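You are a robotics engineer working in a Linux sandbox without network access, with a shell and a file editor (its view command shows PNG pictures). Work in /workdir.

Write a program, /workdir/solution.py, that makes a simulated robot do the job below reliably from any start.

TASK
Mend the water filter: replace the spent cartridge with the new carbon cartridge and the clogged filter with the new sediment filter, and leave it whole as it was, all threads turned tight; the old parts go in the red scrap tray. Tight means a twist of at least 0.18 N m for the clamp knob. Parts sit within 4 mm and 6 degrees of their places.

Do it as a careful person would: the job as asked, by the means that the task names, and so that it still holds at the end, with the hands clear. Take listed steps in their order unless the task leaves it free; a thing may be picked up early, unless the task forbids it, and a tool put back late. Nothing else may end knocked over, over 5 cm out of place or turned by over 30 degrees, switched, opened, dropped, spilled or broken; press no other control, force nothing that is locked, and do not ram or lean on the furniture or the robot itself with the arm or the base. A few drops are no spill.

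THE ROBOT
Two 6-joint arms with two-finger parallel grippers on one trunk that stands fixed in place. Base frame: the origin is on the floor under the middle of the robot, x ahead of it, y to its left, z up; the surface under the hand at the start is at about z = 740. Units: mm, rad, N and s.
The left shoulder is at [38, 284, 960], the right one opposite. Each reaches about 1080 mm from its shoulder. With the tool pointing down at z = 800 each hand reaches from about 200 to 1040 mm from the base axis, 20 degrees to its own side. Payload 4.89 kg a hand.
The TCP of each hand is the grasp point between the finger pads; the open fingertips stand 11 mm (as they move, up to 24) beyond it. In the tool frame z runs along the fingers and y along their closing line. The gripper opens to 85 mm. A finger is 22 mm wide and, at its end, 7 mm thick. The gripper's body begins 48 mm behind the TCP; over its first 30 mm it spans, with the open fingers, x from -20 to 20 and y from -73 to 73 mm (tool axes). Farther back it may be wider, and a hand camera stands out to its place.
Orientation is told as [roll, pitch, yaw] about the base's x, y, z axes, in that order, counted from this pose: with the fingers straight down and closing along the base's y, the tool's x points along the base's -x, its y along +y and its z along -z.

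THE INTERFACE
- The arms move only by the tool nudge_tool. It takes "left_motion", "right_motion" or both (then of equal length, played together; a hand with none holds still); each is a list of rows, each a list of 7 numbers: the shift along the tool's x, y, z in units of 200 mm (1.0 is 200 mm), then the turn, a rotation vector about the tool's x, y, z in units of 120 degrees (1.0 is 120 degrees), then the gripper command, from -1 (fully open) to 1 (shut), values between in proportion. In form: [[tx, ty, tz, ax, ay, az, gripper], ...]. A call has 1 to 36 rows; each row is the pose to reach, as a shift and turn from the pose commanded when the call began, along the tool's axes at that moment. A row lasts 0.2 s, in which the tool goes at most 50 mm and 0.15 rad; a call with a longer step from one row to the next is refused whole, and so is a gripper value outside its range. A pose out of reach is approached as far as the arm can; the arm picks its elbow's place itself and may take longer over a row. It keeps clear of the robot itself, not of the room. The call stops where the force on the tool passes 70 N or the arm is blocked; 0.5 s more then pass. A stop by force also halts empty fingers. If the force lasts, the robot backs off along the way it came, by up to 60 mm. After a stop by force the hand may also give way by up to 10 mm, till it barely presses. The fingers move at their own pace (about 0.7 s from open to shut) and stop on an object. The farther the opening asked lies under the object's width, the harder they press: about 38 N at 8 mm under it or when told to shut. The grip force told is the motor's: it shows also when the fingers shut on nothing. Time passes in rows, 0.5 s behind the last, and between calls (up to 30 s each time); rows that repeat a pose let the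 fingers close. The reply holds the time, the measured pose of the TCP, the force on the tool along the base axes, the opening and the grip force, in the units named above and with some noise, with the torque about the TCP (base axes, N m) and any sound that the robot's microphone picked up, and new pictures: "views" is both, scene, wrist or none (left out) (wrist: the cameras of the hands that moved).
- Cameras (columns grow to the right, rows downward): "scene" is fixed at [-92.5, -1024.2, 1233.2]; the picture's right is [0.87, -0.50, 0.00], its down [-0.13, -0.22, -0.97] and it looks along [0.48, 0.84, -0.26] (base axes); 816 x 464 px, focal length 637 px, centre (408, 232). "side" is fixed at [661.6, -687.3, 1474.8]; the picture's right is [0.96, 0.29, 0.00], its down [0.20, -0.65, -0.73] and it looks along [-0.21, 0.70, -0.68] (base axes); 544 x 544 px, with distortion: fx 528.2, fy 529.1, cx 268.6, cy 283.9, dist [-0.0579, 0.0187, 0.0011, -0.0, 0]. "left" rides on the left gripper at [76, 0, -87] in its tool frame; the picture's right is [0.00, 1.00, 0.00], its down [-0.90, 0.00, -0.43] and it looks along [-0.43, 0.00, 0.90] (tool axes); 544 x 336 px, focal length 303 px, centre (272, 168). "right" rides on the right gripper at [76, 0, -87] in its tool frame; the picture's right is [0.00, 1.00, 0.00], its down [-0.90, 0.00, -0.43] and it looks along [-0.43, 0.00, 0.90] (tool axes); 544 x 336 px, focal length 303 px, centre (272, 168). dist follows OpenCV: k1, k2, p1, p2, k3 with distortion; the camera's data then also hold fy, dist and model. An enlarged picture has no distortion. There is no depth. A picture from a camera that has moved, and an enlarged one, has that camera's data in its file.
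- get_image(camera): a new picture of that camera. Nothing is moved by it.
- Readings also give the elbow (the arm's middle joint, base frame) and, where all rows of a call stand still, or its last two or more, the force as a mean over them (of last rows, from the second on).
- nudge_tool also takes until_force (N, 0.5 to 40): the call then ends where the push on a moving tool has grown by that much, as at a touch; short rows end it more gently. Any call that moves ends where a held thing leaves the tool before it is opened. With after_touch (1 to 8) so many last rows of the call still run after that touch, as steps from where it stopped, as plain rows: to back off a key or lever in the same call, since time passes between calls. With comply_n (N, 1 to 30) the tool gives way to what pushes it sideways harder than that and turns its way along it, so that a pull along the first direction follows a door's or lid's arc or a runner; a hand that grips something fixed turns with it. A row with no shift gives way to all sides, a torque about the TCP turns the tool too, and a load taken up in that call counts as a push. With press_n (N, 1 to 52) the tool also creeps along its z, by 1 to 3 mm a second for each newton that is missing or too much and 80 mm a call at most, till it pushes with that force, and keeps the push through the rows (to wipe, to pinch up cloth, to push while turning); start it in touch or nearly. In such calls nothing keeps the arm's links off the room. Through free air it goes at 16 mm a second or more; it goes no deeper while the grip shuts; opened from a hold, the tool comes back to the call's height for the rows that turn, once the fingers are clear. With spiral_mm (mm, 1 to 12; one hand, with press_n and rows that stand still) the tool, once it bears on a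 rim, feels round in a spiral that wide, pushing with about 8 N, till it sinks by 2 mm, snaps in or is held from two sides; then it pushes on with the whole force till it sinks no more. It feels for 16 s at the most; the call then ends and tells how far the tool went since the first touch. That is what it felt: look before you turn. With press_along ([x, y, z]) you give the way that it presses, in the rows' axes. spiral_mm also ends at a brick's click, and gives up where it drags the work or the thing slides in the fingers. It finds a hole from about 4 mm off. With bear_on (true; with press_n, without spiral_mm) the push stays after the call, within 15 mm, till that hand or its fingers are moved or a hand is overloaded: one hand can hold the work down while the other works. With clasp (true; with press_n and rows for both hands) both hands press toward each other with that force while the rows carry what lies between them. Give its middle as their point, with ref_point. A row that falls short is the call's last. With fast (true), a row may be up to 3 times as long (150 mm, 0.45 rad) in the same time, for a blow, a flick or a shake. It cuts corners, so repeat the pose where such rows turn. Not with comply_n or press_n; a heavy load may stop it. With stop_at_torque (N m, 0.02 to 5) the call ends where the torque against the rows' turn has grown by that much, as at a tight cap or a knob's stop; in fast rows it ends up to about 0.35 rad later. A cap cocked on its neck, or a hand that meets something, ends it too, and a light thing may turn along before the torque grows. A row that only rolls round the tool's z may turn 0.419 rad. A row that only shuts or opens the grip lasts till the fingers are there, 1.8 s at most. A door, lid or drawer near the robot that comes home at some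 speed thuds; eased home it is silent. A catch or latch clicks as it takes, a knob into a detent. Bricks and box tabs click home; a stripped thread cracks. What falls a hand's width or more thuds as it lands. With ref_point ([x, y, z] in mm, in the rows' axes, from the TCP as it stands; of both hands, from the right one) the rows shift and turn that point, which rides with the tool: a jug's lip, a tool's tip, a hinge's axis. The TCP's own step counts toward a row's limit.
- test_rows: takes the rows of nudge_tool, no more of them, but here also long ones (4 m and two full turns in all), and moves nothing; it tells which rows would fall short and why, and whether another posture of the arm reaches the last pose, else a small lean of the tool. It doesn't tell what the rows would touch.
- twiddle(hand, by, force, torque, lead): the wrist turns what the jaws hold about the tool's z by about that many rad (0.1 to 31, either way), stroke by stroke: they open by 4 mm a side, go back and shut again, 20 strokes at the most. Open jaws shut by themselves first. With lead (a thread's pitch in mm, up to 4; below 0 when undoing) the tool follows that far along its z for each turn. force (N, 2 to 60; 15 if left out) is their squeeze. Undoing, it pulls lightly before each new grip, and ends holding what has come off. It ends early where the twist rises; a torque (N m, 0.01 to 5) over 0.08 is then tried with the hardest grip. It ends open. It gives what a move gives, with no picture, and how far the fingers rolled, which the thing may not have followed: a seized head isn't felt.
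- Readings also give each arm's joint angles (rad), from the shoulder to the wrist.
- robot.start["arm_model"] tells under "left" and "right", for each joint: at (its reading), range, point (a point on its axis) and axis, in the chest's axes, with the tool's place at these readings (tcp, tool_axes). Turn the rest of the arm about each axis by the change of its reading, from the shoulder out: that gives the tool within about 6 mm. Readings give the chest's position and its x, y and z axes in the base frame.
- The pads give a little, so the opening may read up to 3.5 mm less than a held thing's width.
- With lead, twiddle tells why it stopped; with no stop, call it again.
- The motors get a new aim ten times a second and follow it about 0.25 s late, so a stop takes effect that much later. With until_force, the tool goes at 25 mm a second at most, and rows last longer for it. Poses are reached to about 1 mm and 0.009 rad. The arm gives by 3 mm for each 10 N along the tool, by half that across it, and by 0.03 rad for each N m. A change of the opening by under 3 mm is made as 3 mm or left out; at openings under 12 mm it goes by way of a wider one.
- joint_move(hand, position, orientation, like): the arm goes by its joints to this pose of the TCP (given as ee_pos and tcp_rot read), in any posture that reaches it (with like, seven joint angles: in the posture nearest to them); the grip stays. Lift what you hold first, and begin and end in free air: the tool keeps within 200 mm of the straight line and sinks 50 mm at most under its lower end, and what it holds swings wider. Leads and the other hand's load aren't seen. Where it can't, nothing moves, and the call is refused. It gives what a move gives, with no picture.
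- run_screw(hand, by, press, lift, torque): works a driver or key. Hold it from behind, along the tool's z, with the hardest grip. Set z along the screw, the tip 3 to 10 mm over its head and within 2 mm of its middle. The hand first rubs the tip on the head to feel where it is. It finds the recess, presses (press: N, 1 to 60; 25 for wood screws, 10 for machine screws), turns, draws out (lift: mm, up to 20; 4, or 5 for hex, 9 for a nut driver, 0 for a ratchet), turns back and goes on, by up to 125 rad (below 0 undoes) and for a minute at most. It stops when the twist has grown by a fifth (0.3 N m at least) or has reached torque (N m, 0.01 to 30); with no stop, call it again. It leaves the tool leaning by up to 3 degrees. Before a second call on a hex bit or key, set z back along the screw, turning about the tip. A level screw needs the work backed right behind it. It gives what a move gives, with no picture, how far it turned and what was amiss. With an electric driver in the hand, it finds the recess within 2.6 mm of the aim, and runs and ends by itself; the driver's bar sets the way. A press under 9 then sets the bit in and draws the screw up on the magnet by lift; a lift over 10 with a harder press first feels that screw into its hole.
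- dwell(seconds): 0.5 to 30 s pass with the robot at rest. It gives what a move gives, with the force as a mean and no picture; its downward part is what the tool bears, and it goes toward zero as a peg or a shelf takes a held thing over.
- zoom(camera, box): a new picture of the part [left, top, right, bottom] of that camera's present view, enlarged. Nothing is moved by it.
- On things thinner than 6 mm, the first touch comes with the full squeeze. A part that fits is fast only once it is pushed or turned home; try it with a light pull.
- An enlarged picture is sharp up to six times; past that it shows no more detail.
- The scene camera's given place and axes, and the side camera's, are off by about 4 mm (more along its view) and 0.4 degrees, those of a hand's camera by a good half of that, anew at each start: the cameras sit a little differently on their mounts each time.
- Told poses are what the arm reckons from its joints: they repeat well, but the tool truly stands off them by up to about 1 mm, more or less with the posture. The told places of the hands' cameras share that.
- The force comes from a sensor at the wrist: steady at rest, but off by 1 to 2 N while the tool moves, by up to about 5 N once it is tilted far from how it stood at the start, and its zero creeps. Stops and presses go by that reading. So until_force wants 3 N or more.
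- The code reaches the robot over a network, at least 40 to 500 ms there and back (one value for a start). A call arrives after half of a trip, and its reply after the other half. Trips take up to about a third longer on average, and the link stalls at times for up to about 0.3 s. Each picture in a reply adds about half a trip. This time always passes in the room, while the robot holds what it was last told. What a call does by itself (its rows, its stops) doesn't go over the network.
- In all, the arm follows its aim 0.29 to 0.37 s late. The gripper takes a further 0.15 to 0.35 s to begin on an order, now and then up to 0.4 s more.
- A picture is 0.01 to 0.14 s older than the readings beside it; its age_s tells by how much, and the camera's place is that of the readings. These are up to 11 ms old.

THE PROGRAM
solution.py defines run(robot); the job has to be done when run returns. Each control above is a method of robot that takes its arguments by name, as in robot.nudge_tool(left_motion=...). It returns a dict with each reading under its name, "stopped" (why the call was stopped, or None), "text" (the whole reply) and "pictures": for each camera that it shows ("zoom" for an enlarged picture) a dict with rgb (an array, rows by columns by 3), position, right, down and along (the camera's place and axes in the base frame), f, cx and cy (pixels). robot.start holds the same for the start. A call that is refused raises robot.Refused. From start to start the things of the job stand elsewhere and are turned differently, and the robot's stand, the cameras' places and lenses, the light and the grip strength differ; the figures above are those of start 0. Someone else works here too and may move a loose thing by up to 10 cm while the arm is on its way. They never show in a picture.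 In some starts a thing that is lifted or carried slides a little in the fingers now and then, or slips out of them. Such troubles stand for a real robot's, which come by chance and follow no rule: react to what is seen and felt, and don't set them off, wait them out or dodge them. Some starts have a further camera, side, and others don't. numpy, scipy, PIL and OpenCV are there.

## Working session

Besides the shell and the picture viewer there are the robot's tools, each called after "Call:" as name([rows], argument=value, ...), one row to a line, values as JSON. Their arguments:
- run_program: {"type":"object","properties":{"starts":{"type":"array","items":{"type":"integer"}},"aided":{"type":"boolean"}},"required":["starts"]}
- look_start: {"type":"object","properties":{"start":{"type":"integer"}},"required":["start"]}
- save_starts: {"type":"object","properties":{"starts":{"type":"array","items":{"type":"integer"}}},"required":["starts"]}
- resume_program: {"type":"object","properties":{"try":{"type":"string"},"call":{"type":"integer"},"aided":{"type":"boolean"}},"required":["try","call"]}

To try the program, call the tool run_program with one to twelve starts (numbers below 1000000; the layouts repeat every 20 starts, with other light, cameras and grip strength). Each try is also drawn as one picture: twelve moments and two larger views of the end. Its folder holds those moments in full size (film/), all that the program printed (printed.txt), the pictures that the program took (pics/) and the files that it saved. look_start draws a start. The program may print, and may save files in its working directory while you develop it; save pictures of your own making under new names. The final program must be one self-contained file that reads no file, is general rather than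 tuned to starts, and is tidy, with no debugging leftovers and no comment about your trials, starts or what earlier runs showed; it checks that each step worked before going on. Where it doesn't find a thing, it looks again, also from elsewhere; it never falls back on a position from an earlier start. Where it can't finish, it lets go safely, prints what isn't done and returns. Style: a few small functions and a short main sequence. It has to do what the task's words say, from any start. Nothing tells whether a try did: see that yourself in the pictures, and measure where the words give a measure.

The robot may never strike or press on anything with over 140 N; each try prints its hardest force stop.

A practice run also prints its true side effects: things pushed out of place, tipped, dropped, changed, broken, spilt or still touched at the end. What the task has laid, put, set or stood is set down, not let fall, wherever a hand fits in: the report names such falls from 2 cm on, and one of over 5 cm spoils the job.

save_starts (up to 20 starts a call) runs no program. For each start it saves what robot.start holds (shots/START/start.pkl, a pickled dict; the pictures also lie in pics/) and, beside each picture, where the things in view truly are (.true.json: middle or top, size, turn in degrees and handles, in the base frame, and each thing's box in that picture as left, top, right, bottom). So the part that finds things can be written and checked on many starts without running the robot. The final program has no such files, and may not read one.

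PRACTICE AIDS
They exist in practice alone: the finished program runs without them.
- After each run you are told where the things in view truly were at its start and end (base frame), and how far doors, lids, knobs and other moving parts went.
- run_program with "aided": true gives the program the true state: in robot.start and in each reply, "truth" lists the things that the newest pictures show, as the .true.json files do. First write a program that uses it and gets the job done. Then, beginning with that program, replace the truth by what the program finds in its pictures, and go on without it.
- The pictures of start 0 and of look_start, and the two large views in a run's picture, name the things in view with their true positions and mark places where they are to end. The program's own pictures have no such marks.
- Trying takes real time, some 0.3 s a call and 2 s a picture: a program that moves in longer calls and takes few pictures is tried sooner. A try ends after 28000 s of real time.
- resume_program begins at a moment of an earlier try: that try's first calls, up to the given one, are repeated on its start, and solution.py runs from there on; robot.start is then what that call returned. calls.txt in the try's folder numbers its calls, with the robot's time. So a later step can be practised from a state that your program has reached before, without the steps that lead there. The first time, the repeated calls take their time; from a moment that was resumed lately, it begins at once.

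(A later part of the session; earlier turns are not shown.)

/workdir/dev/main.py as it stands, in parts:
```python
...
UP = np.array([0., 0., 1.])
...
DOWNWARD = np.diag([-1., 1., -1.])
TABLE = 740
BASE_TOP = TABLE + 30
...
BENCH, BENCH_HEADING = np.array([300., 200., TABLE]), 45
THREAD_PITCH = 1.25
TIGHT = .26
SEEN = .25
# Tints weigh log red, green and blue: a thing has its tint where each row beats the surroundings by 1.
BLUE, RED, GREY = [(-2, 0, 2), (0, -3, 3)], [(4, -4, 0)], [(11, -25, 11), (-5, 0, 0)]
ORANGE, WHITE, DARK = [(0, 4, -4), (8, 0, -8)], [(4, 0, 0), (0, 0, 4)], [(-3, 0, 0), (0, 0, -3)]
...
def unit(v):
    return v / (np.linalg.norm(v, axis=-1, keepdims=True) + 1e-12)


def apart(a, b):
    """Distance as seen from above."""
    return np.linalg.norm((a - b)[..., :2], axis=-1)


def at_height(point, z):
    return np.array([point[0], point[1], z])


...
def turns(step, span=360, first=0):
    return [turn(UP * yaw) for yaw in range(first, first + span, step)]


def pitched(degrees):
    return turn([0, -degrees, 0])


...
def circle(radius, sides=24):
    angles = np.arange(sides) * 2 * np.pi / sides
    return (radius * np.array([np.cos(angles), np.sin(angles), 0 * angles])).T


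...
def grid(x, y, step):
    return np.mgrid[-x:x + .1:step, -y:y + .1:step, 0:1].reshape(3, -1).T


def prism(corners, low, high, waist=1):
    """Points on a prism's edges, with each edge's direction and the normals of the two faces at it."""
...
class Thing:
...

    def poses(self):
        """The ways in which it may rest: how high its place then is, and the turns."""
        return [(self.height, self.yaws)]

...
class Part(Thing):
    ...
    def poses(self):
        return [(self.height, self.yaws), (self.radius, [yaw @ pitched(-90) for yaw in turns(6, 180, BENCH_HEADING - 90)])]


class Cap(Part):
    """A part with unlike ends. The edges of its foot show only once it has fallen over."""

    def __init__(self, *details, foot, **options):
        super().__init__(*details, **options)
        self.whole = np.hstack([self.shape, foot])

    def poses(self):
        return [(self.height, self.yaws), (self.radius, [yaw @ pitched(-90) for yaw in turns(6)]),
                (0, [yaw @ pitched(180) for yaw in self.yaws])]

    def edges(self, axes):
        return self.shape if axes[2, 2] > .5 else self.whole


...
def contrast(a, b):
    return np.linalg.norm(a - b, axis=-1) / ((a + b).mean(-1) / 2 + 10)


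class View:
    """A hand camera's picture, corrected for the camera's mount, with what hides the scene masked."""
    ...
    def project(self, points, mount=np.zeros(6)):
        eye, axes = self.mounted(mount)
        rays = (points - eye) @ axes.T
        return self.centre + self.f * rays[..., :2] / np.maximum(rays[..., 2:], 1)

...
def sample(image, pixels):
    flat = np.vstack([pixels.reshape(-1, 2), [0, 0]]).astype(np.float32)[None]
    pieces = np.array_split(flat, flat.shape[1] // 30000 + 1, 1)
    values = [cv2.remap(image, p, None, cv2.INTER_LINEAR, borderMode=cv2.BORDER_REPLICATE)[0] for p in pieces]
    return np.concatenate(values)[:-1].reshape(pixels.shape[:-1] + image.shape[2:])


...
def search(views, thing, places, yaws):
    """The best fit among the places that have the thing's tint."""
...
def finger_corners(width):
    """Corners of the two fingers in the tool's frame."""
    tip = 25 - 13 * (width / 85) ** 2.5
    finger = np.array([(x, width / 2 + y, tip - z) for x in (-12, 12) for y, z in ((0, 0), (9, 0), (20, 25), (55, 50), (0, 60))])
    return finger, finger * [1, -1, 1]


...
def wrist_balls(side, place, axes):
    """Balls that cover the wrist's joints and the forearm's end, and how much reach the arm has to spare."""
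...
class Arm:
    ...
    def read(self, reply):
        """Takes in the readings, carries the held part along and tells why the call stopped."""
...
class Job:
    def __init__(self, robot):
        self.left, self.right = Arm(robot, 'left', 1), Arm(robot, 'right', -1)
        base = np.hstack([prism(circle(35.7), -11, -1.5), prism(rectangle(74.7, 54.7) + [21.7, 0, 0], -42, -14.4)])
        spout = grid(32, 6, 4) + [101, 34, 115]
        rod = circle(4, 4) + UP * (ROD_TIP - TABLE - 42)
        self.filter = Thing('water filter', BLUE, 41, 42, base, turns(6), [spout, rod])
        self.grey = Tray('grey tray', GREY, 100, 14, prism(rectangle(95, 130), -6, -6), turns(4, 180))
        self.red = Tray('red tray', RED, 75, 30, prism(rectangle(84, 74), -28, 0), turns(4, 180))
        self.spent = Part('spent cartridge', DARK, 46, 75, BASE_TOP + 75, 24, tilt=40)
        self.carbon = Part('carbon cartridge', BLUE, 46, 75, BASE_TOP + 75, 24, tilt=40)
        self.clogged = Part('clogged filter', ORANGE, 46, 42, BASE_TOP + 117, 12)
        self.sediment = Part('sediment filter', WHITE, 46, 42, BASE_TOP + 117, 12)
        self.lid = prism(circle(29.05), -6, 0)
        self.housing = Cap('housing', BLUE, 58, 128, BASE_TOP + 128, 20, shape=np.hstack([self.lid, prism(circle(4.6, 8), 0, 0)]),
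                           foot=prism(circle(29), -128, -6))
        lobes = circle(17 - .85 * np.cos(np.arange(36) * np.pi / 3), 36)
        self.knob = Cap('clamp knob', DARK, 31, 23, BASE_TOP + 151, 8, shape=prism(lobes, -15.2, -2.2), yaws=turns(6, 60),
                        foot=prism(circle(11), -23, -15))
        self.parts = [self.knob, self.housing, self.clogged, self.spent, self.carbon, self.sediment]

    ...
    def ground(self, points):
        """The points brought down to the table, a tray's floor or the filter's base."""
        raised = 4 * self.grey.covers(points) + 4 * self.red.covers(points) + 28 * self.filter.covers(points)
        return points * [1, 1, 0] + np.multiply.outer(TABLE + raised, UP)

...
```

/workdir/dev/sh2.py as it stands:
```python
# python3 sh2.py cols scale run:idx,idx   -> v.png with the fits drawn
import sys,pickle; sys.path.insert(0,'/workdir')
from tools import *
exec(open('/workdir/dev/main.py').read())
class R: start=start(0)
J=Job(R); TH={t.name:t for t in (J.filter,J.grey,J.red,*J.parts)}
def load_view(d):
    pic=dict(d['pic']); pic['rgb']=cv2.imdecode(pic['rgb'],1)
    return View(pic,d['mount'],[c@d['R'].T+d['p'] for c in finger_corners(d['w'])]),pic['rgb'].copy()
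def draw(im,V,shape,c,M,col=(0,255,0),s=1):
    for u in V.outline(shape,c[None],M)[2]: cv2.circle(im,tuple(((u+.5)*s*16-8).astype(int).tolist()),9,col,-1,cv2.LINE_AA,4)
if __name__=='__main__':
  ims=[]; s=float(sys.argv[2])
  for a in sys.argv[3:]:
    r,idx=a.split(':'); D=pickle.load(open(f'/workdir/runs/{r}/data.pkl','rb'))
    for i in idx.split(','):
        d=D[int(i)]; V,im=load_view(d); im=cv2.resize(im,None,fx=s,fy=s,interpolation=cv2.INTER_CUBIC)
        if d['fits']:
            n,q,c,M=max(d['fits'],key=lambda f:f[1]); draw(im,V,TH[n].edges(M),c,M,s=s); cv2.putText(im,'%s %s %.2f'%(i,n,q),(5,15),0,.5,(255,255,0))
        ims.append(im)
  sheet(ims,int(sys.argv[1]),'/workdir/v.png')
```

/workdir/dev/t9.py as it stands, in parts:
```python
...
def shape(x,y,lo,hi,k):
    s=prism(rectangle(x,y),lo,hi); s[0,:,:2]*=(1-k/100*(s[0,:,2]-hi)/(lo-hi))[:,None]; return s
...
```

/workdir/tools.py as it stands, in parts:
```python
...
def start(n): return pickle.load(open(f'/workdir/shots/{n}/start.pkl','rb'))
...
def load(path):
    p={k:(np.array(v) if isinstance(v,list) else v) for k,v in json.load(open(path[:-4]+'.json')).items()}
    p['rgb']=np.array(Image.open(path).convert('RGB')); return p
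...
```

Call:
run_program(starts=[1,3,4,5,6,7,8,9,10,11], aided=true)

```text
start 1: the program ran to its end; ended at 138 s after 78 calls; force stops 0; side effects: none; picture: runs/020_start1/film.png
truly, at the start (base frame, mm): water filter middle [598.0, -40.0, 827.0], turned -134.0 degrees; carbon cartridge middle [567.0, 223.0, 781.0], turned -115.0 degrees; sediment filter middle [605.0, 304.0, 765.0], turned -115.0 degrees; clear housing middle [621.0, -16.0, 834.0], turned -134.0 degrees; clamp knob middle [621.0, -16.0, 909.0], turned -134.0 degrees; spent cartridge middle [621.0, -16.0, 807.0], turned -134.0 degrees; clogged filter middle [621.0, -16.0, 866.0], turned -134.0 degrees; filter scrap top [572.0, -288.0, 744.0], turned -57.0 degrees; red scrap tray middle [572.0, -288.0, 755.0], turned -57.0 degrees; grey tray middle [658.0, 230.0, 747.0], turned -115.0 degrees
truly, at the end (base frame, mm): water filter middle [598.0, -40.0, 827.0], turned -134.0 degrees; carbon cartridge middle [625.0, 204.0, 781.0], turned -118.0 degrees; sediment filter middle [721.0, 126.0, 767.0], turned 44.0 degrees; clear housing middle [621.0, -16.0, 834.0], turned -134.0 degrees; clamp knob middle [621.0, -16.0, 909.0], turned -134.0 degrees; spent cartridge middle [621.0, -16.0, 807.0], turned -134.0 degrees; clogged filter middle [621.0, -16.0, 866.0], turned -134.0 degrees; filter scrap top [572.0, -288.0, 744.0], turned -57.0 degrees; grey tray middle [658.0, 230.0, 747.0], turned -115.0 degrees; leaflet middle [932.0, -14.0, 873.0], turned -91.0 degrees
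 127.0 DROP sediment filter [721.0, 126.0, 767.0] 90
 137.7 TROUBLE the carbon cartridge is not where it was
 137.7 Traceback (most recent call last):
  File "solution.py", line 840, in run
    job.lift(a, part, part.tilt)
    ~~~~~~~~^^^^^^^^^^^^^^^^^^^^
  File "solution.py", line 571, in lift
    self.take(arm, part)
    ~~~~~~~~~^^^^^^^^^^^
  File "solution.py", line 779, in g
    r = f(*a, **k); after(r, *a, **k); return r
  File "solution.py", line 546, in take
    raise Trouble(f'the {part.name} is not where it was')
<run_path>.Trouble: the carbon cartridge is not where it was

start 3: the program ran to its end; ended at 388 s after 135 calls; force stops 0; side effects: none; picture: runs/020_start3/film.png
truly, at the start (base frame, mm): water filter middle [576.0, -30.0, 827.0], turned -79.0 degrees; carbon cartridge middle [538.0, 224.0, 781.0], turned -101.0 degrees; sediment filter middle [554.0, 312.0, 765.0], turned -101.0 degrees; clear housing middle [569.0, 2.0, 834.0], turned -79.0 degrees; clamp knob middle [569.0, 2.0, 909.0], turned -79.0 degrees; spent cartridge middle [569.0, 2.0, 807.0], turned -79.0 degrees; clogged filter middle [569.0, 2.0, 866.0], turned -79.0 degrees; filter scrap top [581.0, -267.0, 744.0], turned -75.0 degrees; grey tray middle [625.0, 253.0, 747.0], turned -101.0 degrees; red scrap tray middle [581.0, -267.0, 755.0], turned -75.0 degrees; leaflet middle [878.0, -116.0, 873.0], turned -90.0 degrees
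truly, at the end (base frame, mm): water filter middle [576.0, -30.0, 827.0], turned -79.0 degrees; carbon cartridge middle [450.0, 352.0, 763.0], turned 54.0 degrees; sediment filter middle [883.0, 334.0, 761.0], turned 5.0 degrees; clear housing middle [569.0, 2.0, 834.0], turned -79.0 degrees; clamp knob middle [274.0, 160.0, 755.0], turned -29.0 degrees; spent cartridge middle [569.0, 2.0, 807.0], turned -79.0 degrees; clogged filter middle [569.0, 2.0, 866.0], turned -79.0 degrees; filter scrap top [581.0, -267.0, 744.0], turned -75.0 degrees
 116.1 DROP sediment filter [883.0, 334.0, 761.0] 0
 121.3    stop left stopped in row 5 (left hand): the arm was blocked (forearm on somethin [850.1, 418.2, 989.2] [-0.4, 0.0, 0.0]
 149.7 DROP carbon cartridge [418.0, 309.0, 763.0] 90
 380.1 DROP clamp knob [274.0, 160.0, 755.0] 90
 388.4    stop left stopped in row 3 (left hand): the arm was blocked (forearm on somethin [204.6, 160.3, 912.2] [0.8, -0.3, -0.7]
 388.4 TROUBLE the left arm is blocked
 388.4 File "solution.py", line 571, in lift
    self.take(arm, part)
    ~~~~~~~~~^^^^^^^^^^^
  File "solution.py", line 779, in g
    r = f(*a, **k); after(r, *a, **k); return r
  File "solution.py", line 544, in take
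    arm.travel(place + 80 * UP, axes)
    ~~~~~~~~~~^^^^^^^^^^^^^^^^^^^^^^^
  File "solution.py", line 383, in travel
    self.rise()
    ~~~~~~~~~^^
  File "solution.py", line 378, in rise
    raise Trouble(f'the {self.name} arm is blocked')
<run_path>.Trouble: the left arm is blocked

start 4: the program ran to its end; ended at 456 s after 160 calls; force stops 0; side effects: none; picture: runs/020_start4/film.png
truly, at the start (base frame, mm): water filter middle [561.0, -35.0, 827.0], turned -60.0 degrees; carbon cartridge middle [527.0, 196.0, 781.0], turned -85.0 degrees; sediment filter middle [519.0, 286.0, 765.0], turned -85.0 degrees; clear housing middle [545.0, -6.0, 834.0], turned -60.0 degrees; clamp knob middle [545.0, -6.0, 909.0], turned -60.0 degrees; spent cartridge middle [545.0, -6.0, 807.0], turned -60.0 degrees; clogged filter middle [545.0, -6.0, 866.0], turned -60.0 degrees; filter scrap top [561.0, -291.0, 744.0], turned -80.0 degrees; red scrap tray middle [561.0, -291.0, 755.0], turned -80.0 degrees; grey tray middle [603.0, 248.0, 747.0], turned -85.0 degrees
truly, at the end (base frame, mm): water filter middle [561.0, -35.0, 827.0], turned -60.0 degrees; carbon cartridge middle [747.0, 309.0, 772.0], turned -88.0 degrees; sediment filter middle [364.0, 351.0, 763.0], turned -134.0 degrees; clear housing middle [598.0, 230.0, 808.0], turned -89.0 degrees; clamp knob middle [506.0, 280.0, 759.0], turned -9.0 degrees; spent cartridge middle [545.0, -6.0, 807.0], turned -60.0 degrees; clogged filter middle [545.0, -6.0, 866.0], turned -60.0 degrees; filter scrap top [561.0, -291.0, 744.0], turned -80.0 degrees; grey tray middle [603.0, 248.0, 747.0], turned -85.0 degrees
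 130.7 DROP sediment filter [364.0, 351.0, 763.0] 90
 167.9 DROP carbon cartridge [747.0, 309.0, 772.0] 106
 403.7 DROP clamp knob [506.0, 280.0, 759.0] 56
 449.7 DROP housing [598.0, 230.0, 808.0] 0

start 5: the program ran to its end; ended at 167 s after 53 calls; force stops 0; side effects: none; picture: runs/020_start5/film.png
truly, at the start (base frame, mm): water filter middle [573.0, -27.0, 827.0], turned -117.0 degrees; carbon cartridge middle [581.0, 185.0, 781.0], turned -86.0 degrees; sediment filter middle [574.0, 275.0, 765.0], turned -86.0 degrees; clear housing middle [588.0, 2.0, 834.0], turned -117.0 degrees; clamp knob middle [588.0, 2.0, 909.0], turned -117.0 degrees; spent cartridge middle [588.0, 2.0, 807.0], turned -117.0 degrees; clogged filter middle [588.0, 2.0, 866.0], turned -117.0 degrees; filter scrap top [680.0, -265.0, 744.0], turned -89.0 degrees; grey tray middle [657.0, 236.0, 747.0], turned -86.0 degrees; red scrap tray middle [680.0, -265.0, 755.0], turned -89.0 degrees
truly, at the end (base frame, mm): water filter middle [573.0, -27.0, 827.0], turned -117.0 degrees; carbon cartridge middle [581.0, 185.0, 781.0], turned -86.0 degrees; sediment filter middle [574.0, 275.0, 765.0], turned -86.0 degrees; clear housing middle [588.0, 2.0, 834.0], turned -117.0 degrees; clamp knob middle [588.0, 2.0, 909.0], turned -117.0 degrees; spent cartridge middle [588.0, 2.0, 807.0], turned -117.0 degrees; clogged filter middle [588.0, 2.0, 866.0], turned -117.0 degrees; filter scrap top [680.0, -265.0, 744.0], turned -89.0 degrees; grey tray middle [657.0, 236.0, 747.0], turned -86.0 degrees
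 166.1 TROUBLE the water filter was not found
 166.1 e 726, in survey
    self.calibrate(self.left)
    ~~~~~~~~~~~~~~^^^^^^^^^^^
  File "solution.py", line 779, in g
    r = f(*a, **k); after(r, *a, **k); return r
  File "solution.py", line 514, in calibrate
    self.find(arm, self.filter)
    ~~~~~~~~~^^^^^^^^^^^^^^^^^^
  File "solution.py", line 779, in g
    r = f(*a, **k); after(r, *a, **k); return r
  File "solution.py", line 495, in find
    raise Trouble(f'the {thing.name} was not found')
<run_path>.Trouble: the water filter was not found

start 6: the program ran to its end; ended at 487 s after 165 calls; force stops 0; side effects: none; picture: runs/020_start6/film.png
truly, at the start (base frame, mm): water filter middle [704.0, -26.0, 827.0], turned -119.0 degrees; carbon cartridge middle [560.0, 204.0, 781.0], turned -78.0 degrees; sediment filter middle [541.0, 292.0, 765.0], turned -78.0 degrees; clear housing middle [720.0, 3.0, 834.0], turned -119.0 degrees; clamp knob middle [720.0, 3.0, 909.0], turned -119.0 degrees; spent cartridge middle [720.0, 3.0, 807.0], turned -119.0 degrees; clogged filter middle [720.0, 3.0, 866.0], turned -119.0 degrees; filter scrap top [687.0, -269.0, 744.0], turned -55.0 degrees; grey tray middle [629.0, 265.0, 747.0], turned -78.0 degrees; red scrap tray middle [687.0, -269.0, 755.0], turned -55.0 degrees
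truly, at the end (base frame, mm): water filter middle [704.0, -26.0, 827.0], turned -119.0 degrees; carbon cartridge middle [1021.0, 408.0, 762.0], turned -169.0 degrees; sediment filter middle [442.0, 345.0, 763.0], turned -64.0 degrees; clear housing middle [390.0, 103.0, 769.0], turned -100.0 degrees; clamp knob middle [677.0, 306.0, 759.0], turned -91.0 degrees; spent cartridge middle [720.0, 3.0, 807.0], turned -119.0 degrees; clogged filter middle [720.0, 3.0, 866.0], turned -119.0 degrees; filter scrap top [687.0, -269.0, 744.0], turned -55.0 degrees; grey tray middle [629.0, 265.0, 747.0], turned -78.0 degrees
 135.8    stop left stopped in row 10 (left hand): the arm was blocked (forearm on somethi [456.6, 354.7, 988.6] [0.2, -0.4, -0.8]
 137.0    stop left stopped in row 2 (left hand): the arm was blocked (forearm on somethin [458.8, 354.6, 986.6] [-0.4, -0.2, -0.9]
 143.8 DROP sediment filter [441.0, 344.0, 763.0] 90
 187.0 DROP carbon cartridge [1021.0, 408.0, 762.0] 90
 427.6 DROP clamp knob [677.0, 306.0, 759.0] 90
 478.5 DROP housing [390.0, 103.0, 769.0] 90

start 7: the program ran to its end; ended at 442 s after 164 calls; force stops 2, the hardest at 83 N; side effects: none; picture: runs/020_start7/film.png
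truly, at the start (base frame, mm): water filter middle [676.0, -29.0, 827.0], turned -68.0 degrees; carbon cartridge middle [576.0, 188.0, 781.0], turned -99.0 degrees; sediment filter middle [590.0, 277.0, 765.0], turned -99.0 degrees; clear housing middle [664.0, 1.0, 834.0], turned -68.0 degrees; clamp knob middle [664.0, 1.0, 909.0], turned -68.0 degrees; spent cartridge middle [664.0, 1.0, 807.0], turned -68.0 degrees; clogged filter middle [664.0, 1.0, 866.0], turned -68.0 degrees; filter scrap top [598.0, -288.0, 744.0], turned -96.0 degrees; red scrap tray middle [598.0, -288.0, 755.0], turned -96.0 degrees; grey tray middle [662.0, 220.0, 747.0], turned -99.0 degrees
truly, at the end (base frame, mm): water filter middle [676.0, -29.0, 827.0], turned -68.0 degrees; carbon cartridge middle [564.0, -559.0, 68.0], turned -91.0 degrees; sediment filter middle [734.0, 135.0, 767.0], turned 82.0 degrees; clear housing middle [565.0, 553.0, 769.0], turned 76.0 degrees; clamp knob middle [458.0, 388.0, 751.0], turned 84.0 degrees; spent cartridge middle [664.0, 1.0, 807.0], turned -68.0 degrees; clogged filter middle [664.0, 1.0, 866.0], turned -68.0 degrees; filter scrap top [598.0, -288.0, 744.0], turned -96.0 degrees
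 121.2 DROP sediment filter [734.0, 135.0, 767.0] 90
 153.4 DROP carbon cartridge [565.0, -527.0, 68.0] 90
 394.6 DROP clamp knob [503.0, 400.0, 751.0] 0
 400.1    stop left stopped in row 5 (left hand): the arm was blocked; the commanded pose  [469.0, 445.2, 991.7] [-0.1, 0.3, -0.5]
 401.2    stop left stopped in row 2 (left hand): the arm was blocked (forearm on somethin [470.0, 444.9, 992.0] [-0.1, 0.0, -0.6]
 437.4 DROP housing [565.0, 553.0, 769.0] 90
 440.4    stop left stopped in row 3 (left hand): the force on the tool passed its limit a [514.4, 489.7, 1112.5] [-4.1, -8.9, -0.8]
 442.0    stop left stopped in row 3 (left hand): the force on the tool passed its limit a [515.4, 491.7, 1109.8] [-2.7, -13.1, -0.8]

start 8: the program ran to its end; ended at 126 s after 76 calls; force stops 0; side effects: none; picture: runs/020_start8/film.png
truly, at the start (base frame, mm): water filter middle [469.0, 3.0, 827.0], turned -67.0 degrees; carbon cartridge middle [490.0, 236.0, 781.0], turned -101.0 degrees; sediment filter middle [506.0, 325.0, 765.0], turned -101.0 degrees; clear housing middle [457.0, 33.0, 834.0], turned -67.0 degrees; clamp knob middle [457.0, 33.0, 909.0], turned -67.0 degrees; spent cartridge middle [457.0, 33.0, 807.0], turned -67.0 degrees; clogged filter middle [457.0, 33.0, 866.0], turned -67.0 degrees; filter scrap top [584.0, -243.0, 744.0], turned -54.0 degrees; grey tray middle [577.0, 266.0, 747.0], turned -101.0 degrees; red scrap tray middle [584.0, -243.0, 755.0], turned -54.0 degrees; leaflet middle [855.0, 79.0, 873.0], turned -85.0 degrees
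truly, at the end (base frame, mm): water filter middle [469.0, 3.0, 827.0], turned -67.0 degrees; carbon cartridge middle [416.0, 220.0, 781.0], turned -92.0 degrees; sediment filter middle [970.0, 373.0, 763.0], turned -154.0 degrees; clear housing middle [457.0, 33.0, 834.0], turned -67.0 degrees; clamp knob middle [457.0, 33.0, 909.0], turned -67.0 degrees; spent cartridge middle [457.0, 33.0, 807.0], turned -67.0 degrees; clogged filter middle [457.0, 33.0, 866.0], turned -67.0 degrees; filter scrap top [584.0, -243.0, 744.0], turned -54.0 degrees; leaflet middle [757.0, 93.0, 873.0], turned -81.0 degrees; grey tray middle [497.0, 262.0, 747.0], turned -92.0 degrees
 117.2 DROP sediment filter [933.0, 319.0, 762.0] 90
 123.4    stop left stopped in row 4 (left hand): the held thing left the tool; the comman [902.7, 301.3, 1011.0] [0.1, 0.6, 5.2]
 125.9    stop left stopped in row 6 (left hand): the held thing left the tool; the comman [687.6, 267.0, 998.4] [1.2, -0.3, -0.4]
 125.9 TROUBLE the left arm did not get to its place
 125.9  **k); after(r, *a, **k); return r
  File "solution.py", line 544, in take
    arm.travel(place + 80 * UP, axes)
    ~~~~~~~~~~^^^^^^^^^^^^^^^^^^^^^^^
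  File "solution.py", line 384, in travel
    self.go(at_height(place, max(place[2], self.clear_height())), axes)
    ~~~~~~~^^^^^^^^^^^^^^^^^^^^^^^^^^^^^^^^^^^^^^^^^^^^^^^^^^^^^^^^^^^^
  File "solution.py", line 363, in go
    raise Trouble(f'the {self.name} arm did not get to its place')
<run_path>.Trouble: the left arm did not get to its place

start 9: the program ran to its end; ended at 474 s after 158 calls; force stops 0; side effects: none; picture: runs/020_start9/film.png
truly, at the start (base frame, mm): water filter middle [502.0, -16.0, 827.0], turned -100.0 degrees; carbon cartridge middle [493.0, 207.0, 781.0], turned -79.0 degrees; sediment filter middle [477.0, 295.0, 765.0], turned -79.0 degrees; clear housing middle [508.0, 16.0, 834.0], turned -100.0 degrees; clamp knob middle [508.0, 16.0, 909.0], turned -100.0 degrees; spent cartridge middle [508.0, 16.0, 807.0], turned -100.0 degrees; clogged filter middle [508.0, 16.0, 866.0], turned -100.0 degrees; filter scrap top [553.0, -251.0, 744.0], turned -101.0 degrees; red scrap tray middle [553.0, -251.0, 755.0], turned -101.0 degrees; grey tray middle [564.0, 266.0, 747.0], turned -79.0 degrees; leaflet middle [807.0, -94.0, 873.0], turned -95.0 degrees
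truly, at the end (base frame, mm): water filter middle [502.0, -16.0, 827.0], turned -100.0 degrees; carbon cartridge middle [391.0, 360.0, 777.0], turned 17.0 degrees; sediment filter middle [612.0, 344.0, 765.0], turned -80.0 degrees; clear housing middle [357.0, 250.0, 804.0], turned -72.0 degrees; clamp knob middle [266.0, 138.0, 751.0], turned 20.0 degrees; spent cartridge middle [508.0, 16.0, 807.0], turned -100.0 degrees; clogged filter middle [508.0, 16.0, 866.0], turned -100.0 degrees; filter scrap top [553.0, -251.0, 744.0], turned -101.0 degrees; grey tray middle [564.0, 266.0, 747.0], turned -79.0 degrees
 133.9 DROP sediment filter [612.0, 344.0, 765.0] 0
 164.0    stop left stopped in row 3 (left hand): the arm was blocked (forearm on somethin [396.4, 383.1, 975.9] [-0.2, -1.8, 0.1]
 170.5 DROP carbon cartridge [391.0, 360.0, 777.0] 0
 417.2 DROP clamp knob [266.0, 138.0, 751.0] 180
 466.4 DROP housing [357.0, 250.0, 804.0] 0

start 10: the program ran to its end; ended at 449 s after 164 calls; force stops 0; side effects: none; picture: runs/020_start10/film.png
truly, at the start (base frame, mm): water filter middle [695.0, -44.0, 827.0], turned -128.0 degrees; carbon cartridge middle [586.0, 172.0, 781.0], turned -101.0 degrees; sediment filter middle [602.0, 260.0, 765.0], turned -101.0 degrees; clear housing middle [715.0, -18.0, 834.0], turned -128.0 degrees; clamp knob middle [715.0, -18.0, 909.0], turned -128.0 degrees; spent cartridge middle [715.0, -18.0, 807.0], turned -128.0 degrees; clogged filter middle [715.0, -18.0, 866.0], turned -128.0 degrees; filter scrap top [627.0, -281.0, 744.0], turned -90.0 degrees; grey tray middle [673.0, 201.0, 747.0], turned -101.0 degrees; red scrap tray middle [627.0, -281.0, 755.0], turned -90.0 degrees
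truly, at the end (base frame, mm): water filter middle [695.0, -44.0, 827.0], turned -128.0 degrees; carbon cartridge middle [387.0, 243.0, 763.0], turned -81.0 degrees; sediment filter middle [544.0, 156.0, 773.0], turned -174.0 degrees; clear housing middle [451.0, 354.0, 769.0], turned -146.0 degrees; clamp knob middle [769.0, 211.0, 759.0], turned -165.0 degrees; spent cartridge middle [715.0, -18.0, 807.0], turned -128.0 degrees; clogged filter middle [715.0, -18.0, 866.0], turned -128.0 degrees; filter scrap top [627.0, -281.0, 744.0], turned -90.0 degrees; grey tray middle [673.0, 202.0, 747.0], turned -101.0 degrees
 122.6 DROP sediment filter [539.0, 157.0, 775.0] 166
 158.4 DROP carbon cartridge [387.0, 243.0, 763.0] 90
 398.7 DROP clamp knob [769.0, 211.0, 759.0] 90
 443.9 DROP housing [451.0, 354.0, 769.0] 90

start 11: the program ran to its end; ended at 445 s after 167 calls; force stops 0; side effects: none; picture: runs/020_start11/film.png
truly, at the start (base frame, mm): water filter middle [591.0, -25.0, 827.0], turned -66.0 degrees; carbon cartridge middle [520.0, 185.0, 781.0], turned -90.0 degrees; sediment filter middle [520.0, 275.0, 765.0], turned -90.0 degrees; clear housing middle [578.0, 5.0, 834.0], turned -66.0 degrees; clamp knob middle [578.0, 5.0, 909.0], turned -66.0 degrees; spent cartridge middle [578.0, 5.0, 807.0], turned -66.0 degrees; clogged filter middle [578.0, 5.0, 866.0], turned -66.0 degrees; filter scrap top [632.0, -308.0, 744.0], turned -115.0 degrees; grey tray middle [600.0, 229.0, 747.0], turned -90.0 degrees; red scrap tray middle [632.0, -308.0, 755.0], turned -115.0 degrees; leaflet middle [878.0, -49.0, 873.0], turned -88.0 degrees
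truly, at the end (base frame, mm): water filter middle [591.0, -25.0, 827.0], turned -66.0 degrees; carbon cartridge middle [340.0, 438.0, 777.0], turned -102.0 degrees; sediment filter middle [677.0, 367.0, 761.0], turned -39.0 degrees; clear housing middle [405.0, 290.0, 769.0], turned -163.0 degrees; clamp knob middle [351.0, 307.0, 755.0], turned -76.0 degrees; spent cartridge middle [578.0, 5.0, 807.0], turned -66.0 degrees; clogged filter middle [578.0, 5.0, 866.0], turned -66.0 degrees; filter scrap top [632.0, -308.0, 744.0], turned -115.0 degrees; grey tray middle [600.0, 229.0, 747.0], turned -90.0 degrees
 119.9 DROP sediment filter [677.0, 367.0, 761.0] 0
 125.8    stop left stopped in row 5 (left hand): the arm was blocked; the commanded pose  [644.7, 425.3, 991.2] [0.3, 0.1, -0.5]
 156.3 DROP carbon cartridge [340.0, 438.0, 777.0] 0
 394.3 DROP clamp knob [361.0, 313.0, 755.0] 90
 439.7 DROP housing [405.0, 290.0, 769.0] 90
```

```bash
cd /workdir/dev
grep -l blocked ../runs/01[0-7]*/printed.txt; cat model.py | head -60; python3 - <<'E'
import sys; sys.argv=['x']
exec(open('sh2.py').read().split("if __name__")[0])
import glob
for p in ((469,445,992),(644,425,991),(850,418,989),(380,400,1150),(500,360,990),(600,330,990),(750,330,990),(600,396,800)):
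    b,sp=wrist_balls(1,np.array(p,float),DOWNWARD); print(p,(b[:,1]+b[:,3]).max().round(),b[b[:,1].argmax()].round(),round(sp))
import re
for f in sorted(glob.glob('../runs/01[67]_*/data.pkl')):
    D=pickle.load(open(f,'rb')); m=max(((wrist_balls(1,d['p'],d['R'])[0][:,1].max()+45).round(),i) for i,d in enumerate(D[:66]) if d['cam']=='left')
    print(f[8:19],m,D[m[1]]['p'].round(),end=' | ')
E
```

```text
../runs/011_start17/printed.txt
def hand_spheres(width):
    y = width / 2
    half = [(0, y + 4, 12, 12), (0, y + 5, -6, 12), (0, y + 16, -25, 19), (0, y / 2 + 32, -50, 23), (0, 32, -70, 22)]
    return np.array(half + [(x, -y, z, r) for x, y, z, r in half] +
                    [(0, 0, -68, 20), (0, 0, -105, 40), (0, 0, -145, 42), (0, 0, -195, 42), (0, 0, -242, 45), (0, 0, -270, 42),
                     (82, 0, -98, 28), (55, 0, -105, 18), (-48, 0, -103, 31)], float)
def arm_spheres(side, p, R, width):
    base = np.array([60, 420 * side, 960.])
    w = p - 242 * R[:, 2]
    d = (w - base)[:2]
    a = np.arctan2(d[1], d[0]) + side * np.arcsin(134 / np.linalg.norm(d))
    ahead, out = np.array([np.cos(a), np.sin(a), 0]), side * np.array([-np.sin(a), np.cos(a), 0])
    axis = side * np.cross(R[:, 2], out); axis /= np.linalg.norm(axis)
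    w1 = w - 100 * axis
    w0 = w1 + 127 * out
    u, v = (w0 - base) @ ahead, w0[2] - base[2]
    r = np.hypot(u, v)
    b = np.arctan2(v, u) + np.arccos(np.clip((425 ** 2 + r * r - 392 ** 2) / (850 * r), -1, 1))
    elbow = base + 425 * (np.cos(b) * ahead + [0, 0, np.sin(b)]) - 7 * out
    chain = [w + 0 * axis, w - 50 * axis, w1, w1 - 36 * axis, w1 + 60 * out, w0, w0 + 30 * out] + [w0 + (elbow - w0) * t for t in np.linspace(.12, 1, 8)]
    H = hand_spheres(width)
    return np.vstack([np.c_[p + H[:, :3] @ R.T, H[:, 3]], np.c_[chain, np.full(len(chain), 45)]])

def local(c,yaw,P):
    P=np.array(P,float); return P@Rot.from_euler('z',yaw,degrees=True).as_matrix().T+[c[0],c[1],0]
def rect(x0,x1,y0,y1,z):
    t=np.linspace(0,1,20)
    return np.array([(x0+(x1-x0)*s,y,z) for s in t for y in(y0,y1)]+[(x,y0+(y1-y0)*s,z) for s in t for x in(x0,x1)])
def ring(c,r,z):
    a=np.linspace(0,2*np.pi,24,endpoint=False); return np.c_[c[0]+r*np.cos(a),c[1]+r*np.sin(a),0*a+z]
def filter_points(c,yaw):
    return local(c,yaw,np.vstack([rect(-55,95,-55,55,770),rect(70,133,28,40,897)]))
def clearance(p,R,w,obs):
    S=arm_spheres(1,np.array(p,float),R,w)
    d=obs[None]-S[:,None,:3]; d[...,2]=np.minimum(d[...,2],0)
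    return min((np.linalg.norm(d,axis=2)-S[:,3:]).min(), 30+(S[:,2]-S[:,3]).min()-740)
def heading(p,tilt,w,obs,pref=0,cands=None):
    cands=np.arange(-90,91,10) if cands is None else cands
    sc=[min(clearance(p,orient(h,tilt),w,obs),24)-0.1*abs(h-pref) for h in cands]
    h=cands[int(np.argmax(sc))]
    return h,clearance(p,orient(h,tilt),w,obs)
(469, 445, 992) 597.0 [ 316.  552. 1234.   45.] 408
(644, 425, 991) 599.0 [ 510.  554. 1233.   45.] 263
(850, 418, 989) 601.0 [ 725.  556. 1231.   45.] 74
(380, 400, 1150) 555.0 [ 230.  510. 1392.   45.] 332
(500, 360, 990) 543.0 [ 375.  498. 1232.   45.] 382
(600, 330, 990) 523.0 [ 487.  478. 1232.   45.] 295
(750, 330, 990) 525.0 [ 640.  480. 1232.   45.] 162
(600, 396, 800) 574.0 [ 470.  529. 1042.   45.] 373
016_start21 (np.float64(505.0), 23) [578. 306. 990.] | 016_start22 (np.float64(532.0), 58) [ 610.  340. 1120.] | 016_start23 (np.float64(510.0), 50) [554. 314. 774.] | 016_start24 (np.float64(531.0), 38) [ 610.  340. 1121.] | 016_start26 (np.float64(531.0), 47) [ 610.  340. 1120.] | 016_start34 (np.float64(503.0), 56) [540. 304. 774.] | 016_start35 (np.float64(507.0), 23) [447. 312. 990.] | Traceback (most recent call last):
  File "<stdin>", line 8, in <module>
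ValueError: max() iterable argument is empty
```

```bash
cd /workdir/dev; ls ../shots | tr '\n' ' '; python3 - <<'E'
import sys; sys.argv=['x']
exec(open('sh2.py').read().split("if __name__")[0])
import os
out=[]
for n in sorted(map(int,os.listdir('../shots'))):
    V=View(start(n)['pictures']['left'],np.zeros(6),[])
    ys=np.arange(480,680,1.); r=[]
    for x0 in (330,480,600):
        P=np.stack(np.meshgrid(np.arange(x0-20,x0+21,4.),ys,[740.],indexing='ij'),-1)[:,:,0]
        px=V.project(P); c=sample(V.rgb,px).mean(0); ok=(sample(V.free,px).min(0)>.99)
        g=contrast(c[6:],c[:-6])*ok[6:]*ok[:-6]; r.append(int(ys[3+g.argmax()]) if g.max()>.1 else 0)
    out.append((n,r))
print(out)
E
```

```text
0 1 10 11 12 13 14 15 16 17 18 19 2 3 4 5 6 7 8 9 [(0, [0, 0, 637]), (1, [0, 577, 577]), (2, [0, 635, 635]), (3, [0, 0, 582]), (4, [0, 0, 596]), (5, [0, 576, 575]), (6, [0, 0, 0]), (7, [0, 586, 587]), (8, [0, 0, 0]), (9, [0, 580, 581]), (10, [0, 0, 0]), (11, [0, 0, 577]), (12, [0, 0, 0]), (13, [0, 0, 0]), (14, [0, 580, 573]), (15, [0, 633, 639]), (16, [0, 0, 632]), (17, [0, 0, 637]), (18, [0, 581, 581]), (19, [0, 0, 581])]
```

```bash
cd /workdir; python3 - <<'E'
s=open('dev/main.py').read()
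def rep(a,b,n=1):
    global s
    assert s.count(a)==n,(s.count(a),a)
    s=s.replace(a,b)
def between(a,b,new):
    global s
    i=s.index(a); j=s.index(b,i); s=s[:i]+new+s[j:]
rep("THREAD_PITCH = 1.25\n","SIDE_LIMIT = 570\nTHREAD_PITCH = 1.25\n")
between("class Cap(Part):","    def poses(self):\n        return [(self.height, self.yaws), (self.radius, [yaw @ pitched(-90) for yaw in turns(6)])",'''class Cap(Part):
    """A part with unlike ends, which shows other edges once it has fallen over."""

    def __init__(self, *details, fallen, **options):
        super().__init__(*details, **options)
        self.fallen = np.hstack(fallen)

''')
rep("else self.whole","else self.fallen")
between("        self.lid = prism(","        self.parts = [",'''        self.lid, hole = prism(circle(29.05), -6, 0), prism(circle(4.6, 8), 0, 0)
        self.housing = Cap('housing', DEEP_BLUE, 58, 128, BASE_TOP + 128, 20, shape=np.hstack([self.lid, hole]),
                           fallen=[prism(circle(29.3, 12), -128, 0)])
        head = prism(circle(17 - .85 * np.cos(np.arange(36) * np.pi / 3), 36), -15.2, -2.2)
        self.knob = Cap('clamp knob', DARK, 31, 23, BASE_TOP + 151, 8, shape=head, yaws=turns(6, 60),
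                        fallen=[head, prism(circle(11), -23, -15)])
''')
rep("BLUE, RED, GREY = [(-2, 0, 2), (0, -3, 3)], [(4, -4, 0)], [(11, -25, 11), (-5, 0, 0)]","BLUE, DEEP_BLUE = [(-2, 0, 2), (0, -3, 3)], [(-.7, 0, .7)]\nRED, GREY = [(4, -4, 0)], [(11, -25, 11), (-5, 0, 0)]")
open('dev/main.py','w').write(s)
E
cat > dev/t20.py <<'E'
# fallen-part benchmark: python3 t20.py partprefix
import sys; want=sys.argv[1]; sys.argv=['x']
exec(open('sh2.py').read().split("if __name__")[0])
import glob
from multiprocessing import Pool
NM={'housing':'clear housing'}
def cases():
    for f in sorted(glob.glob('../runs/02[01]_*/data.pkl')):
        D=pickle.load(open(f,'rb'))
        for i,d in enumerate(D):
            if d['tag'] and d['tag'][1]=='far2' and d['tag'][0].startswith(want): yield f.split('/')[2],i,D[i-1:i+3]
def mk(d,th):
    pic=dict(d['pic']); pic['rgb']=cv2.imdecode(pic['rgb'],1); hid=[k@d['R'].T+d['p'] for k in finger_corners(d['w'])]
    for t in d['truth']:
        for p in J.parts:
            if NM.get(p.name,p.name)==t['name'] and p is not th and t['tilt']<5 and apart(np.array(t['centre']),J.filter.place)>8: hid.append(p.body+t['centre']+UP*p.height/2)
    return View(pic,d['mount'],hid)
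def one(c):
    run,i,ds=c; th=TH[ds[1]['tag'][0]]
    for n,(p,a) in ds[1]['known'].items(): TH[n].place,TH[n].axes=p,a
    t=[t for t in ds[-1]['truth'] or [] if t['name']==NM.get(th.name,th.name)]
    if not t or len(ds)<4: return ''
    t=t[0]; c0=np.array(t['centre'],float)
    if c0[2]<700 or c0[0]>830: return ''
    V=[mk(d,th) for d in ds]; s='%s:%d %s tilt %3d'%(run,i,c0.astype(int).tolist(),t['tilt'])
    for views,area in ((V[1:2],grid(170,170,4)+at_height(c0,TABLE)+[21,33,0]),(V[1:],grid(30+th.height/2*(th.height>60),30+th.height/2*(th.height>60),2+(th.height>60))+at_height(c0,TABLE))):
        s+=' |'; area=J.ground(area)
        for h,yaws in th.poses():
            q,p,a=search(views,th,area+UP*h,yaws); s+=' %.2f(%.0f)'%(q,np.linalg.norm(p-a[:,2]*th.height/2-c0))
    return s
if __name__=='__main__':
    with Pool(4) as P:
        for s in P.map(one,list(cases())):
            if s: print(s)
E
cd dev; nproc; export OMP_NUM_THREADS=1; for p in hous clamp carbon sedi; do echo $p; timeout 280 python3 t20.py $p; done
```

```text
2
hous
020_start10:48 [451, 354, 769] tilt  90 | 0.13(110) 0.35(144) 0.09(130) | 0.06(109) 0.27(0) 0.03(52)
020_start11:48 [405, 290, 769] tilt  90 | 0.12(55) 0.33(5) 0.12(50) | 0.04(43) 0.23(6) 0.06(50)
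020_start4:48 [598, 230, 808] tilt   0 | 0.82(0) 0.27(205) 0.43(1) | 0.78(0) 0.14(118) 0.34(1)
020_start6:48 [390, 103, 769] tilt  90 | 0.03(45) 0.21(2) 0.06(36) | 0.01(37) 0.18(1) 0.02(94)
020_start7:48 [565, 553, 769] tilt  90 | 0.08(39) 0.34(4) 0.04(52) | 0.04(61) 0.30(1) 0.04(51)
020_start9:48 [357, 250, 804] tilt   0 | 0.81(0) 0.29(54) 0.30(1) | 0.79(0) 0.14(53) 0.24(1)
clamp
020_start10:42 [769, 211, 759] tilt  90 | 0.70(4) 0.59(89) 0.36(4) | 0.41(4) 0.46(1) 0.29(5)
020_start11:42 [361, 313, 755] tilt  90 | 0.65(4) 0.56(154) 0.34(7) | 0.49(4) 0.31(1) 0.17(5)
020_start3:42 [274, 160, 755] tilt  90 | 0.67(4) 0.73(171) 0.34(6) | 0.47(4) 0.49(1) 0.26(5)
020_start4:42 [506, 280, 759] tilt  56 | 0.89(4) 0.34(57) 0.34(4) | 0.63(4) 0.23(16) 0.19(4)
020_start6:42 [677, 306, 759] tilt  90 | 0.66(5) 0.43(78) 0.31(6) | 0.48(4) 0.43(1) 0.18(5)
020_start7:42 [503, 400, 751] tilt   0 | 0.90(1) 0.44(159) 0.31(2) | 0.74(1) 0.21(5) 0.24(1)
020_start9:42 [266, 138, 751] tilt 180 | 0.88(2) 0.30(13) 0.24(1) | 0.69(2) 0.24(7) 0.33(1)
carbon
020_start10:36 [387, 243, 763] tilt  90 | 0.20(18) 0.68(1) | 0.07(19) 0.72(0)
020_start11:36 [340, 438, 777] tilt   0 | 0.71(1) 0.39(61) | 0.73(1) 0.22(63)
020_start3:36 [418, 309, 763] tilt  90 | 0.32(29) 0.77(1) | 0.12(29) 0.78(0)
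020_start4:36 [747, 309, 772] tilt 106 | 0.55(19) 0.48(9) | 0.13(22) 0.31(10)
020_start9:36 [391, 360, 777] tilt   0 | 0.68(1) 0.29(40) | 0.77(1) 0.19(33)
sedi
020_start1:29 [721, 126, 767] tilt  90 | 0.52(5) 0.68(1) | 0.28(6) 0.75(1)
020_start10:29 [539, 157, 775] tilt 166 | 0.44(12) 0.59(14) | 0.15(10) 0.35(13)
020_start11:29 [677, 367, 761] tilt   0 | 0.68(2) 0.49(7) | 0.71(1) 0.30(6)
020_start4:29 [364, 351, 763] tilt  90 | 0.26(3) 0.48(12) | 0.19(3) 0.67(0)
020_start6:29 [441, 344, 763] tilt  90 | 0.55(4) 0.72(1) | 0.31(3) 0.63(1)
020_start7:29 [734, 135, 767] tilt  90 | 0.36(3) 0.70(5) | 0.18(4) 0.65(1)
020_start9:29 [612, 344, 765] tilt   0 | 0.84(1) 0.47(8) | 0.78(1) 0.30(2)
```

```bash
cd /workdir; grep -n "zoom" dev/e9.py dev/lib0.py | cut -c1-260; python3 - <<'E'
import pickle,cv2
D=pickle.load(open('runs/011_start12/data.pkl','rb'))
for d in D:
    if d['tag'].startswith('z'):
        p=d['pic']; print(d['tag'],cv2.imdecode(p['rgb'],1).shape,{k:v for k,v in p.items() if k!='rgb'}); break
E
```

```text
dev/e9.py:24:    if 0<u<544 and 0<v<336: keep(robot.zoom(camera='left',box=[max(0,int(u-h)),max(0,int(v-h)),min(544,int(u+h)),min(336,int(v+h))]),tag,L)
dev/lib0.py:44:def zoomat(robot,cam,X,rad,name,pic=None):
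dev/lib0.py:48:    r=robot.zoom(camera=cam,box=[max(0,int(u-h)),max(0,int(v-h)),min(W,int(u+h)),min(H,int(v+h))])
dev/lib0.py:49:    Image.fromarray(r['pictures']['zoom']['rgb']).save(name+'.png')
zcal (336, 544, 3) {'position': array([ 577.2,   54.7, 1095.2]), 'right': array([1.    , 0.0041, 0.0022]), 'down': array([ 0.0028, -0.9034,  0.4289]), 'along': array([ 0.0037, -0.4289, -0.9034]), 'f': 847.2, 'cx': 274.8, 'cy': 235.2, 'age_s': 0.046}
```

```bash
cd /workdir/dev; export OMP_NUM_THREADS=1; cat > t21.py <<'E'
import sys; mode=sys.argv[2]
src=open('t20.py').read().split("if __name__")[0]; exec(src)
_outline=View.outline
def outline(self, shape, places, axes):
    points, along, one, other = shape @ axes.T
    front = [(self.eye - places) @ n.T > (points * n).sum(1) for n in (one, other)]
    owner, i = np.nonzero((front[0] != front[1]))
    points = points[i] + places[owner]
    pixels = self.project(points)
    normals = unit(self.project(points + along[i]) - pixels)[:, ::-1] * [1, -1]
    return owner, shape[0, i], pixels, normals, self.f / np.maximum((points - self.eye) @ self.axes[2:].T, 1)
if 's' in mode: View.outline=outline
def walls(r,lo,hi,n,step):
    c=circle(r,n); side=np.roll(c,-1,0)-c; out=np.cross(unit(side),UP); up=np.tile(UP,(n,1))
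    return np.hstack([(c+z*UP,up,out,np.roll(out,1,0)) for z in np.arange(lo,hi,step)])
neck=prism(circle(11,12),-23,-15); neck=neck[:,neck[0,:,2]<-16]
if 'a' in mode: J.knob.fallen=np.hstack([prism(circle(17,12),-15.2,-2.2),walls(17,-13,-3,24,3),neck,walls(11,-21,-16,12,3)])
if 'b' in mode: J.knob.fallen=np.hstack([J.knob.shape,neck])
if 'h' in mode: J.housing.fallen=np.hstack([prism(circle(29.3,12),-128,0),walls(29,-120,-10,24,3)])
with Pool(2) as P:
    for s in P.map(one,list(cases())):
        if s: print(s)
E
for m in sa sb; do echo $m; python3 t21.py clamp $m; done; for m in s sh; do echo $m; python3 t21.py hous $m; done
```

```text
sa
sb
s
shTraceback (most recent call last):
  File "/workdir/dev/t21.py", line 2, in <module>
    src=open('t20.py').read().split("if __name__")[0]; exec(src)
                                                       ~~~~^^^^^
  File "<string>", line 3
    exec(open('sh2.py').read().split("
                                     ^
SyntaxError: unterminated string literal (detected at line 3)
Traceback (most recent call last):
  File "/workdir/dev/t21.py", line 2, in <module>
    src=open('t20.py').read().split("if __name__")[0]; exec(src)
                                                       ~~~~^^^^^
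  File "<string>", line 3
    exec(open('sh2.py').read().split("
                                     ^
SyntaxError: unterminated string literal (detected at line 3)
Traceback (most recent call last):
  File "/workdir/dev/t21.py", line 2, in <module>
    src=open('t20.py').read().split("if __name__")[0]; exec(src)
                                                       ~~~~^^^^^
  File "<string>", line 3
    exec(open('sh2.py').read().split("
                                     ^
SyntaxError: unterminated string literal (detected at line 3)
Traceback (most recent call last):
  File "/workdir/dev/t21.py", line 2, in <module>
    src=open('t20.py').read().split("if __name__")[0]; exec(src)
                                                       ~~~~^^^^^
  File "<string>", line 3
    exec(open('sh2.py').read().split("
                                     ^
SyntaxError: unterminated string literal (detected at line 3)
```

```bash
cd /workdir/dev; export OMP_NUM_THREADS=1; sed -i '2s/.*/src=open("t20.py").read().rsplit("if __name__",1)[0]; exec(src)/' t21.py
for m in sa sb; do echo $m; python3 t21.py clamp $m; done; for m in s sh; do echo $m; python3 t21.py hous $m; done
```

```text
sa
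020_start10:42 [769, 211, 759] tilt  90 | 0.58(4) 0.73(1) 0.63(5) | 0.45(4) 0.73(1) 0.39(6)
020_start11:42 [361, 313, 755] tilt  90 | 0.46(4) 0.68(1) 0.50(6) | 0.48(4) 0.57(1) 0.35(5)
020_start3:42 [274, 160, 755] tilt  90 | 0.51(5) 0.76(1) 0.51(5) | 0.47(5) 0.78(1) 0.37(6)
020_start4:42 [506, 280, 759] tilt  56 | 0.90(4) 0.56(4) 0.64(4) | 0.79(4) 0.49(3) 0.34(4)
020_start6:42 [677, 306, 759] tilt  90 | 0.55(5) 0.69(1) 0.50(6) | 0.39(5) 0.60(1) 0.28(5)
020_start7:42 [503, 400, 751] tilt   0 | 0.91(1) 0.61(6) 0.57(3) | 0.90(1) 0.56(6) 0.47(3)
020_start9:42 [266, 138, 751] tilt 180 | 0.90(1) 0.65(7) 0.41(5) | 0.88(2) 0.46(7) 0.49(1)
sb
020_start10:42 [769, 211, 759] tilt  90 | 0.58(4) 0.60(2) 0.66(5) | 0.45(4) 0.70(1) 0.47(6)
020_start11:42 [361, 313, 755] tilt  90 | 0.46(4) 0.67(1) 0.53(6) | 0.48(4) 0.53(1) 0.38(5)
020_start3:42 [274, 160, 755] tilt  90 | 0.51(5) 0.68(172) 0.52(6) | 0.47(5) 0.72(1) 0.49(6)
020_start4:42 [506, 280, 759] tilt  56 | 0.90(4) 0.49(157) 0.77(4) | 0.79(4) 0.31(5) 0.50(4)
020_start6:42 [677, 306, 759] tilt  90 | 0.55(5) 0.63(1) 0.58(6) | 0.39(5) 0.58(1) 0.32(6)
020_start7:42 [503, 400, 751] tilt   0 | 0.91(1) 0.43(181) 0.78(3) | 0.90(1) 0.39(7) 0.71(3)
020_start9:42 [266, 138, 751] tilt 180 | 0.90(1) 0.58(111) 0.67(2) | 0.88(2) 0.32(7) 0.68(1)
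s
020_start10:48 [451, 354, 769] tilt  90 | 0.13(110) 0.35(144) 0.13(133) | 0.05(109) 0.30(0) 0.04(52)
020_start11:48 [405, 290, 769] tilt  90 | 0.10(55) 0.33(5) 0.16(50) | 0.04(41) 0.23(6) 0.07(50)
020_start4:48 [598, 230, 808] tilt   0 | 0.83(0) 0.24(206) 0.43(2) | 0.79(0) 0.15(118) 0.32(1)
020_start6:48 [390, 103, 769] tilt  90 | 0.03(36) 0.20(2) 0.06(35) | 0.01(37) 0.19(2) 0.02(94)
020_start7:48 [565, 553, 769] tilt  90 | 0.08(39) 0.48(4) 0.05(52) | 0.05(40) 0.39(5) 0.05(51)
020_start9:48 [357, 250, 804] tilt   0 | 0.82(0) 0.29(54) 0.28(2) | 0.79(0) 0.15(53) 0.20(1)
sh
020_start10:48 [451, 354, 769] tilt  90 | 0.13(110) 0.38(144) 0.13(130) | 0.05(109) 0.27(0) 0.04(39)
020_start11:48 [405, 290, 769] tilt  90 | 0.10(55) 0.30(6) 0.18(49) | 0.04(41) 0.22(6) 0.07(50)
020_start4:48 [598, 230, 808] tilt   0 | 0.83(0) 0.27(165) 0.45(3) | 0.79(0) 0.14(118) 0.31(1)
020_start6:48 [390, 103, 769] tilt  90 | 0.03(36) 0.22(5) 0.08(35) | 0.01(37) 0.21(2) 0.03(35)
020_start7:48 [565, 553, 769] tilt  90 | 0.08(39) 0.58(4) 0.07(52) | 0.05(40) 0.58(3) 0.08(52)
020_start9:48 [357, 250, 804] tilt   0 | 0.82(0) 0.26(54) 0.28(9) | 0.79(0) 0.14(67) 0.17(1)
```

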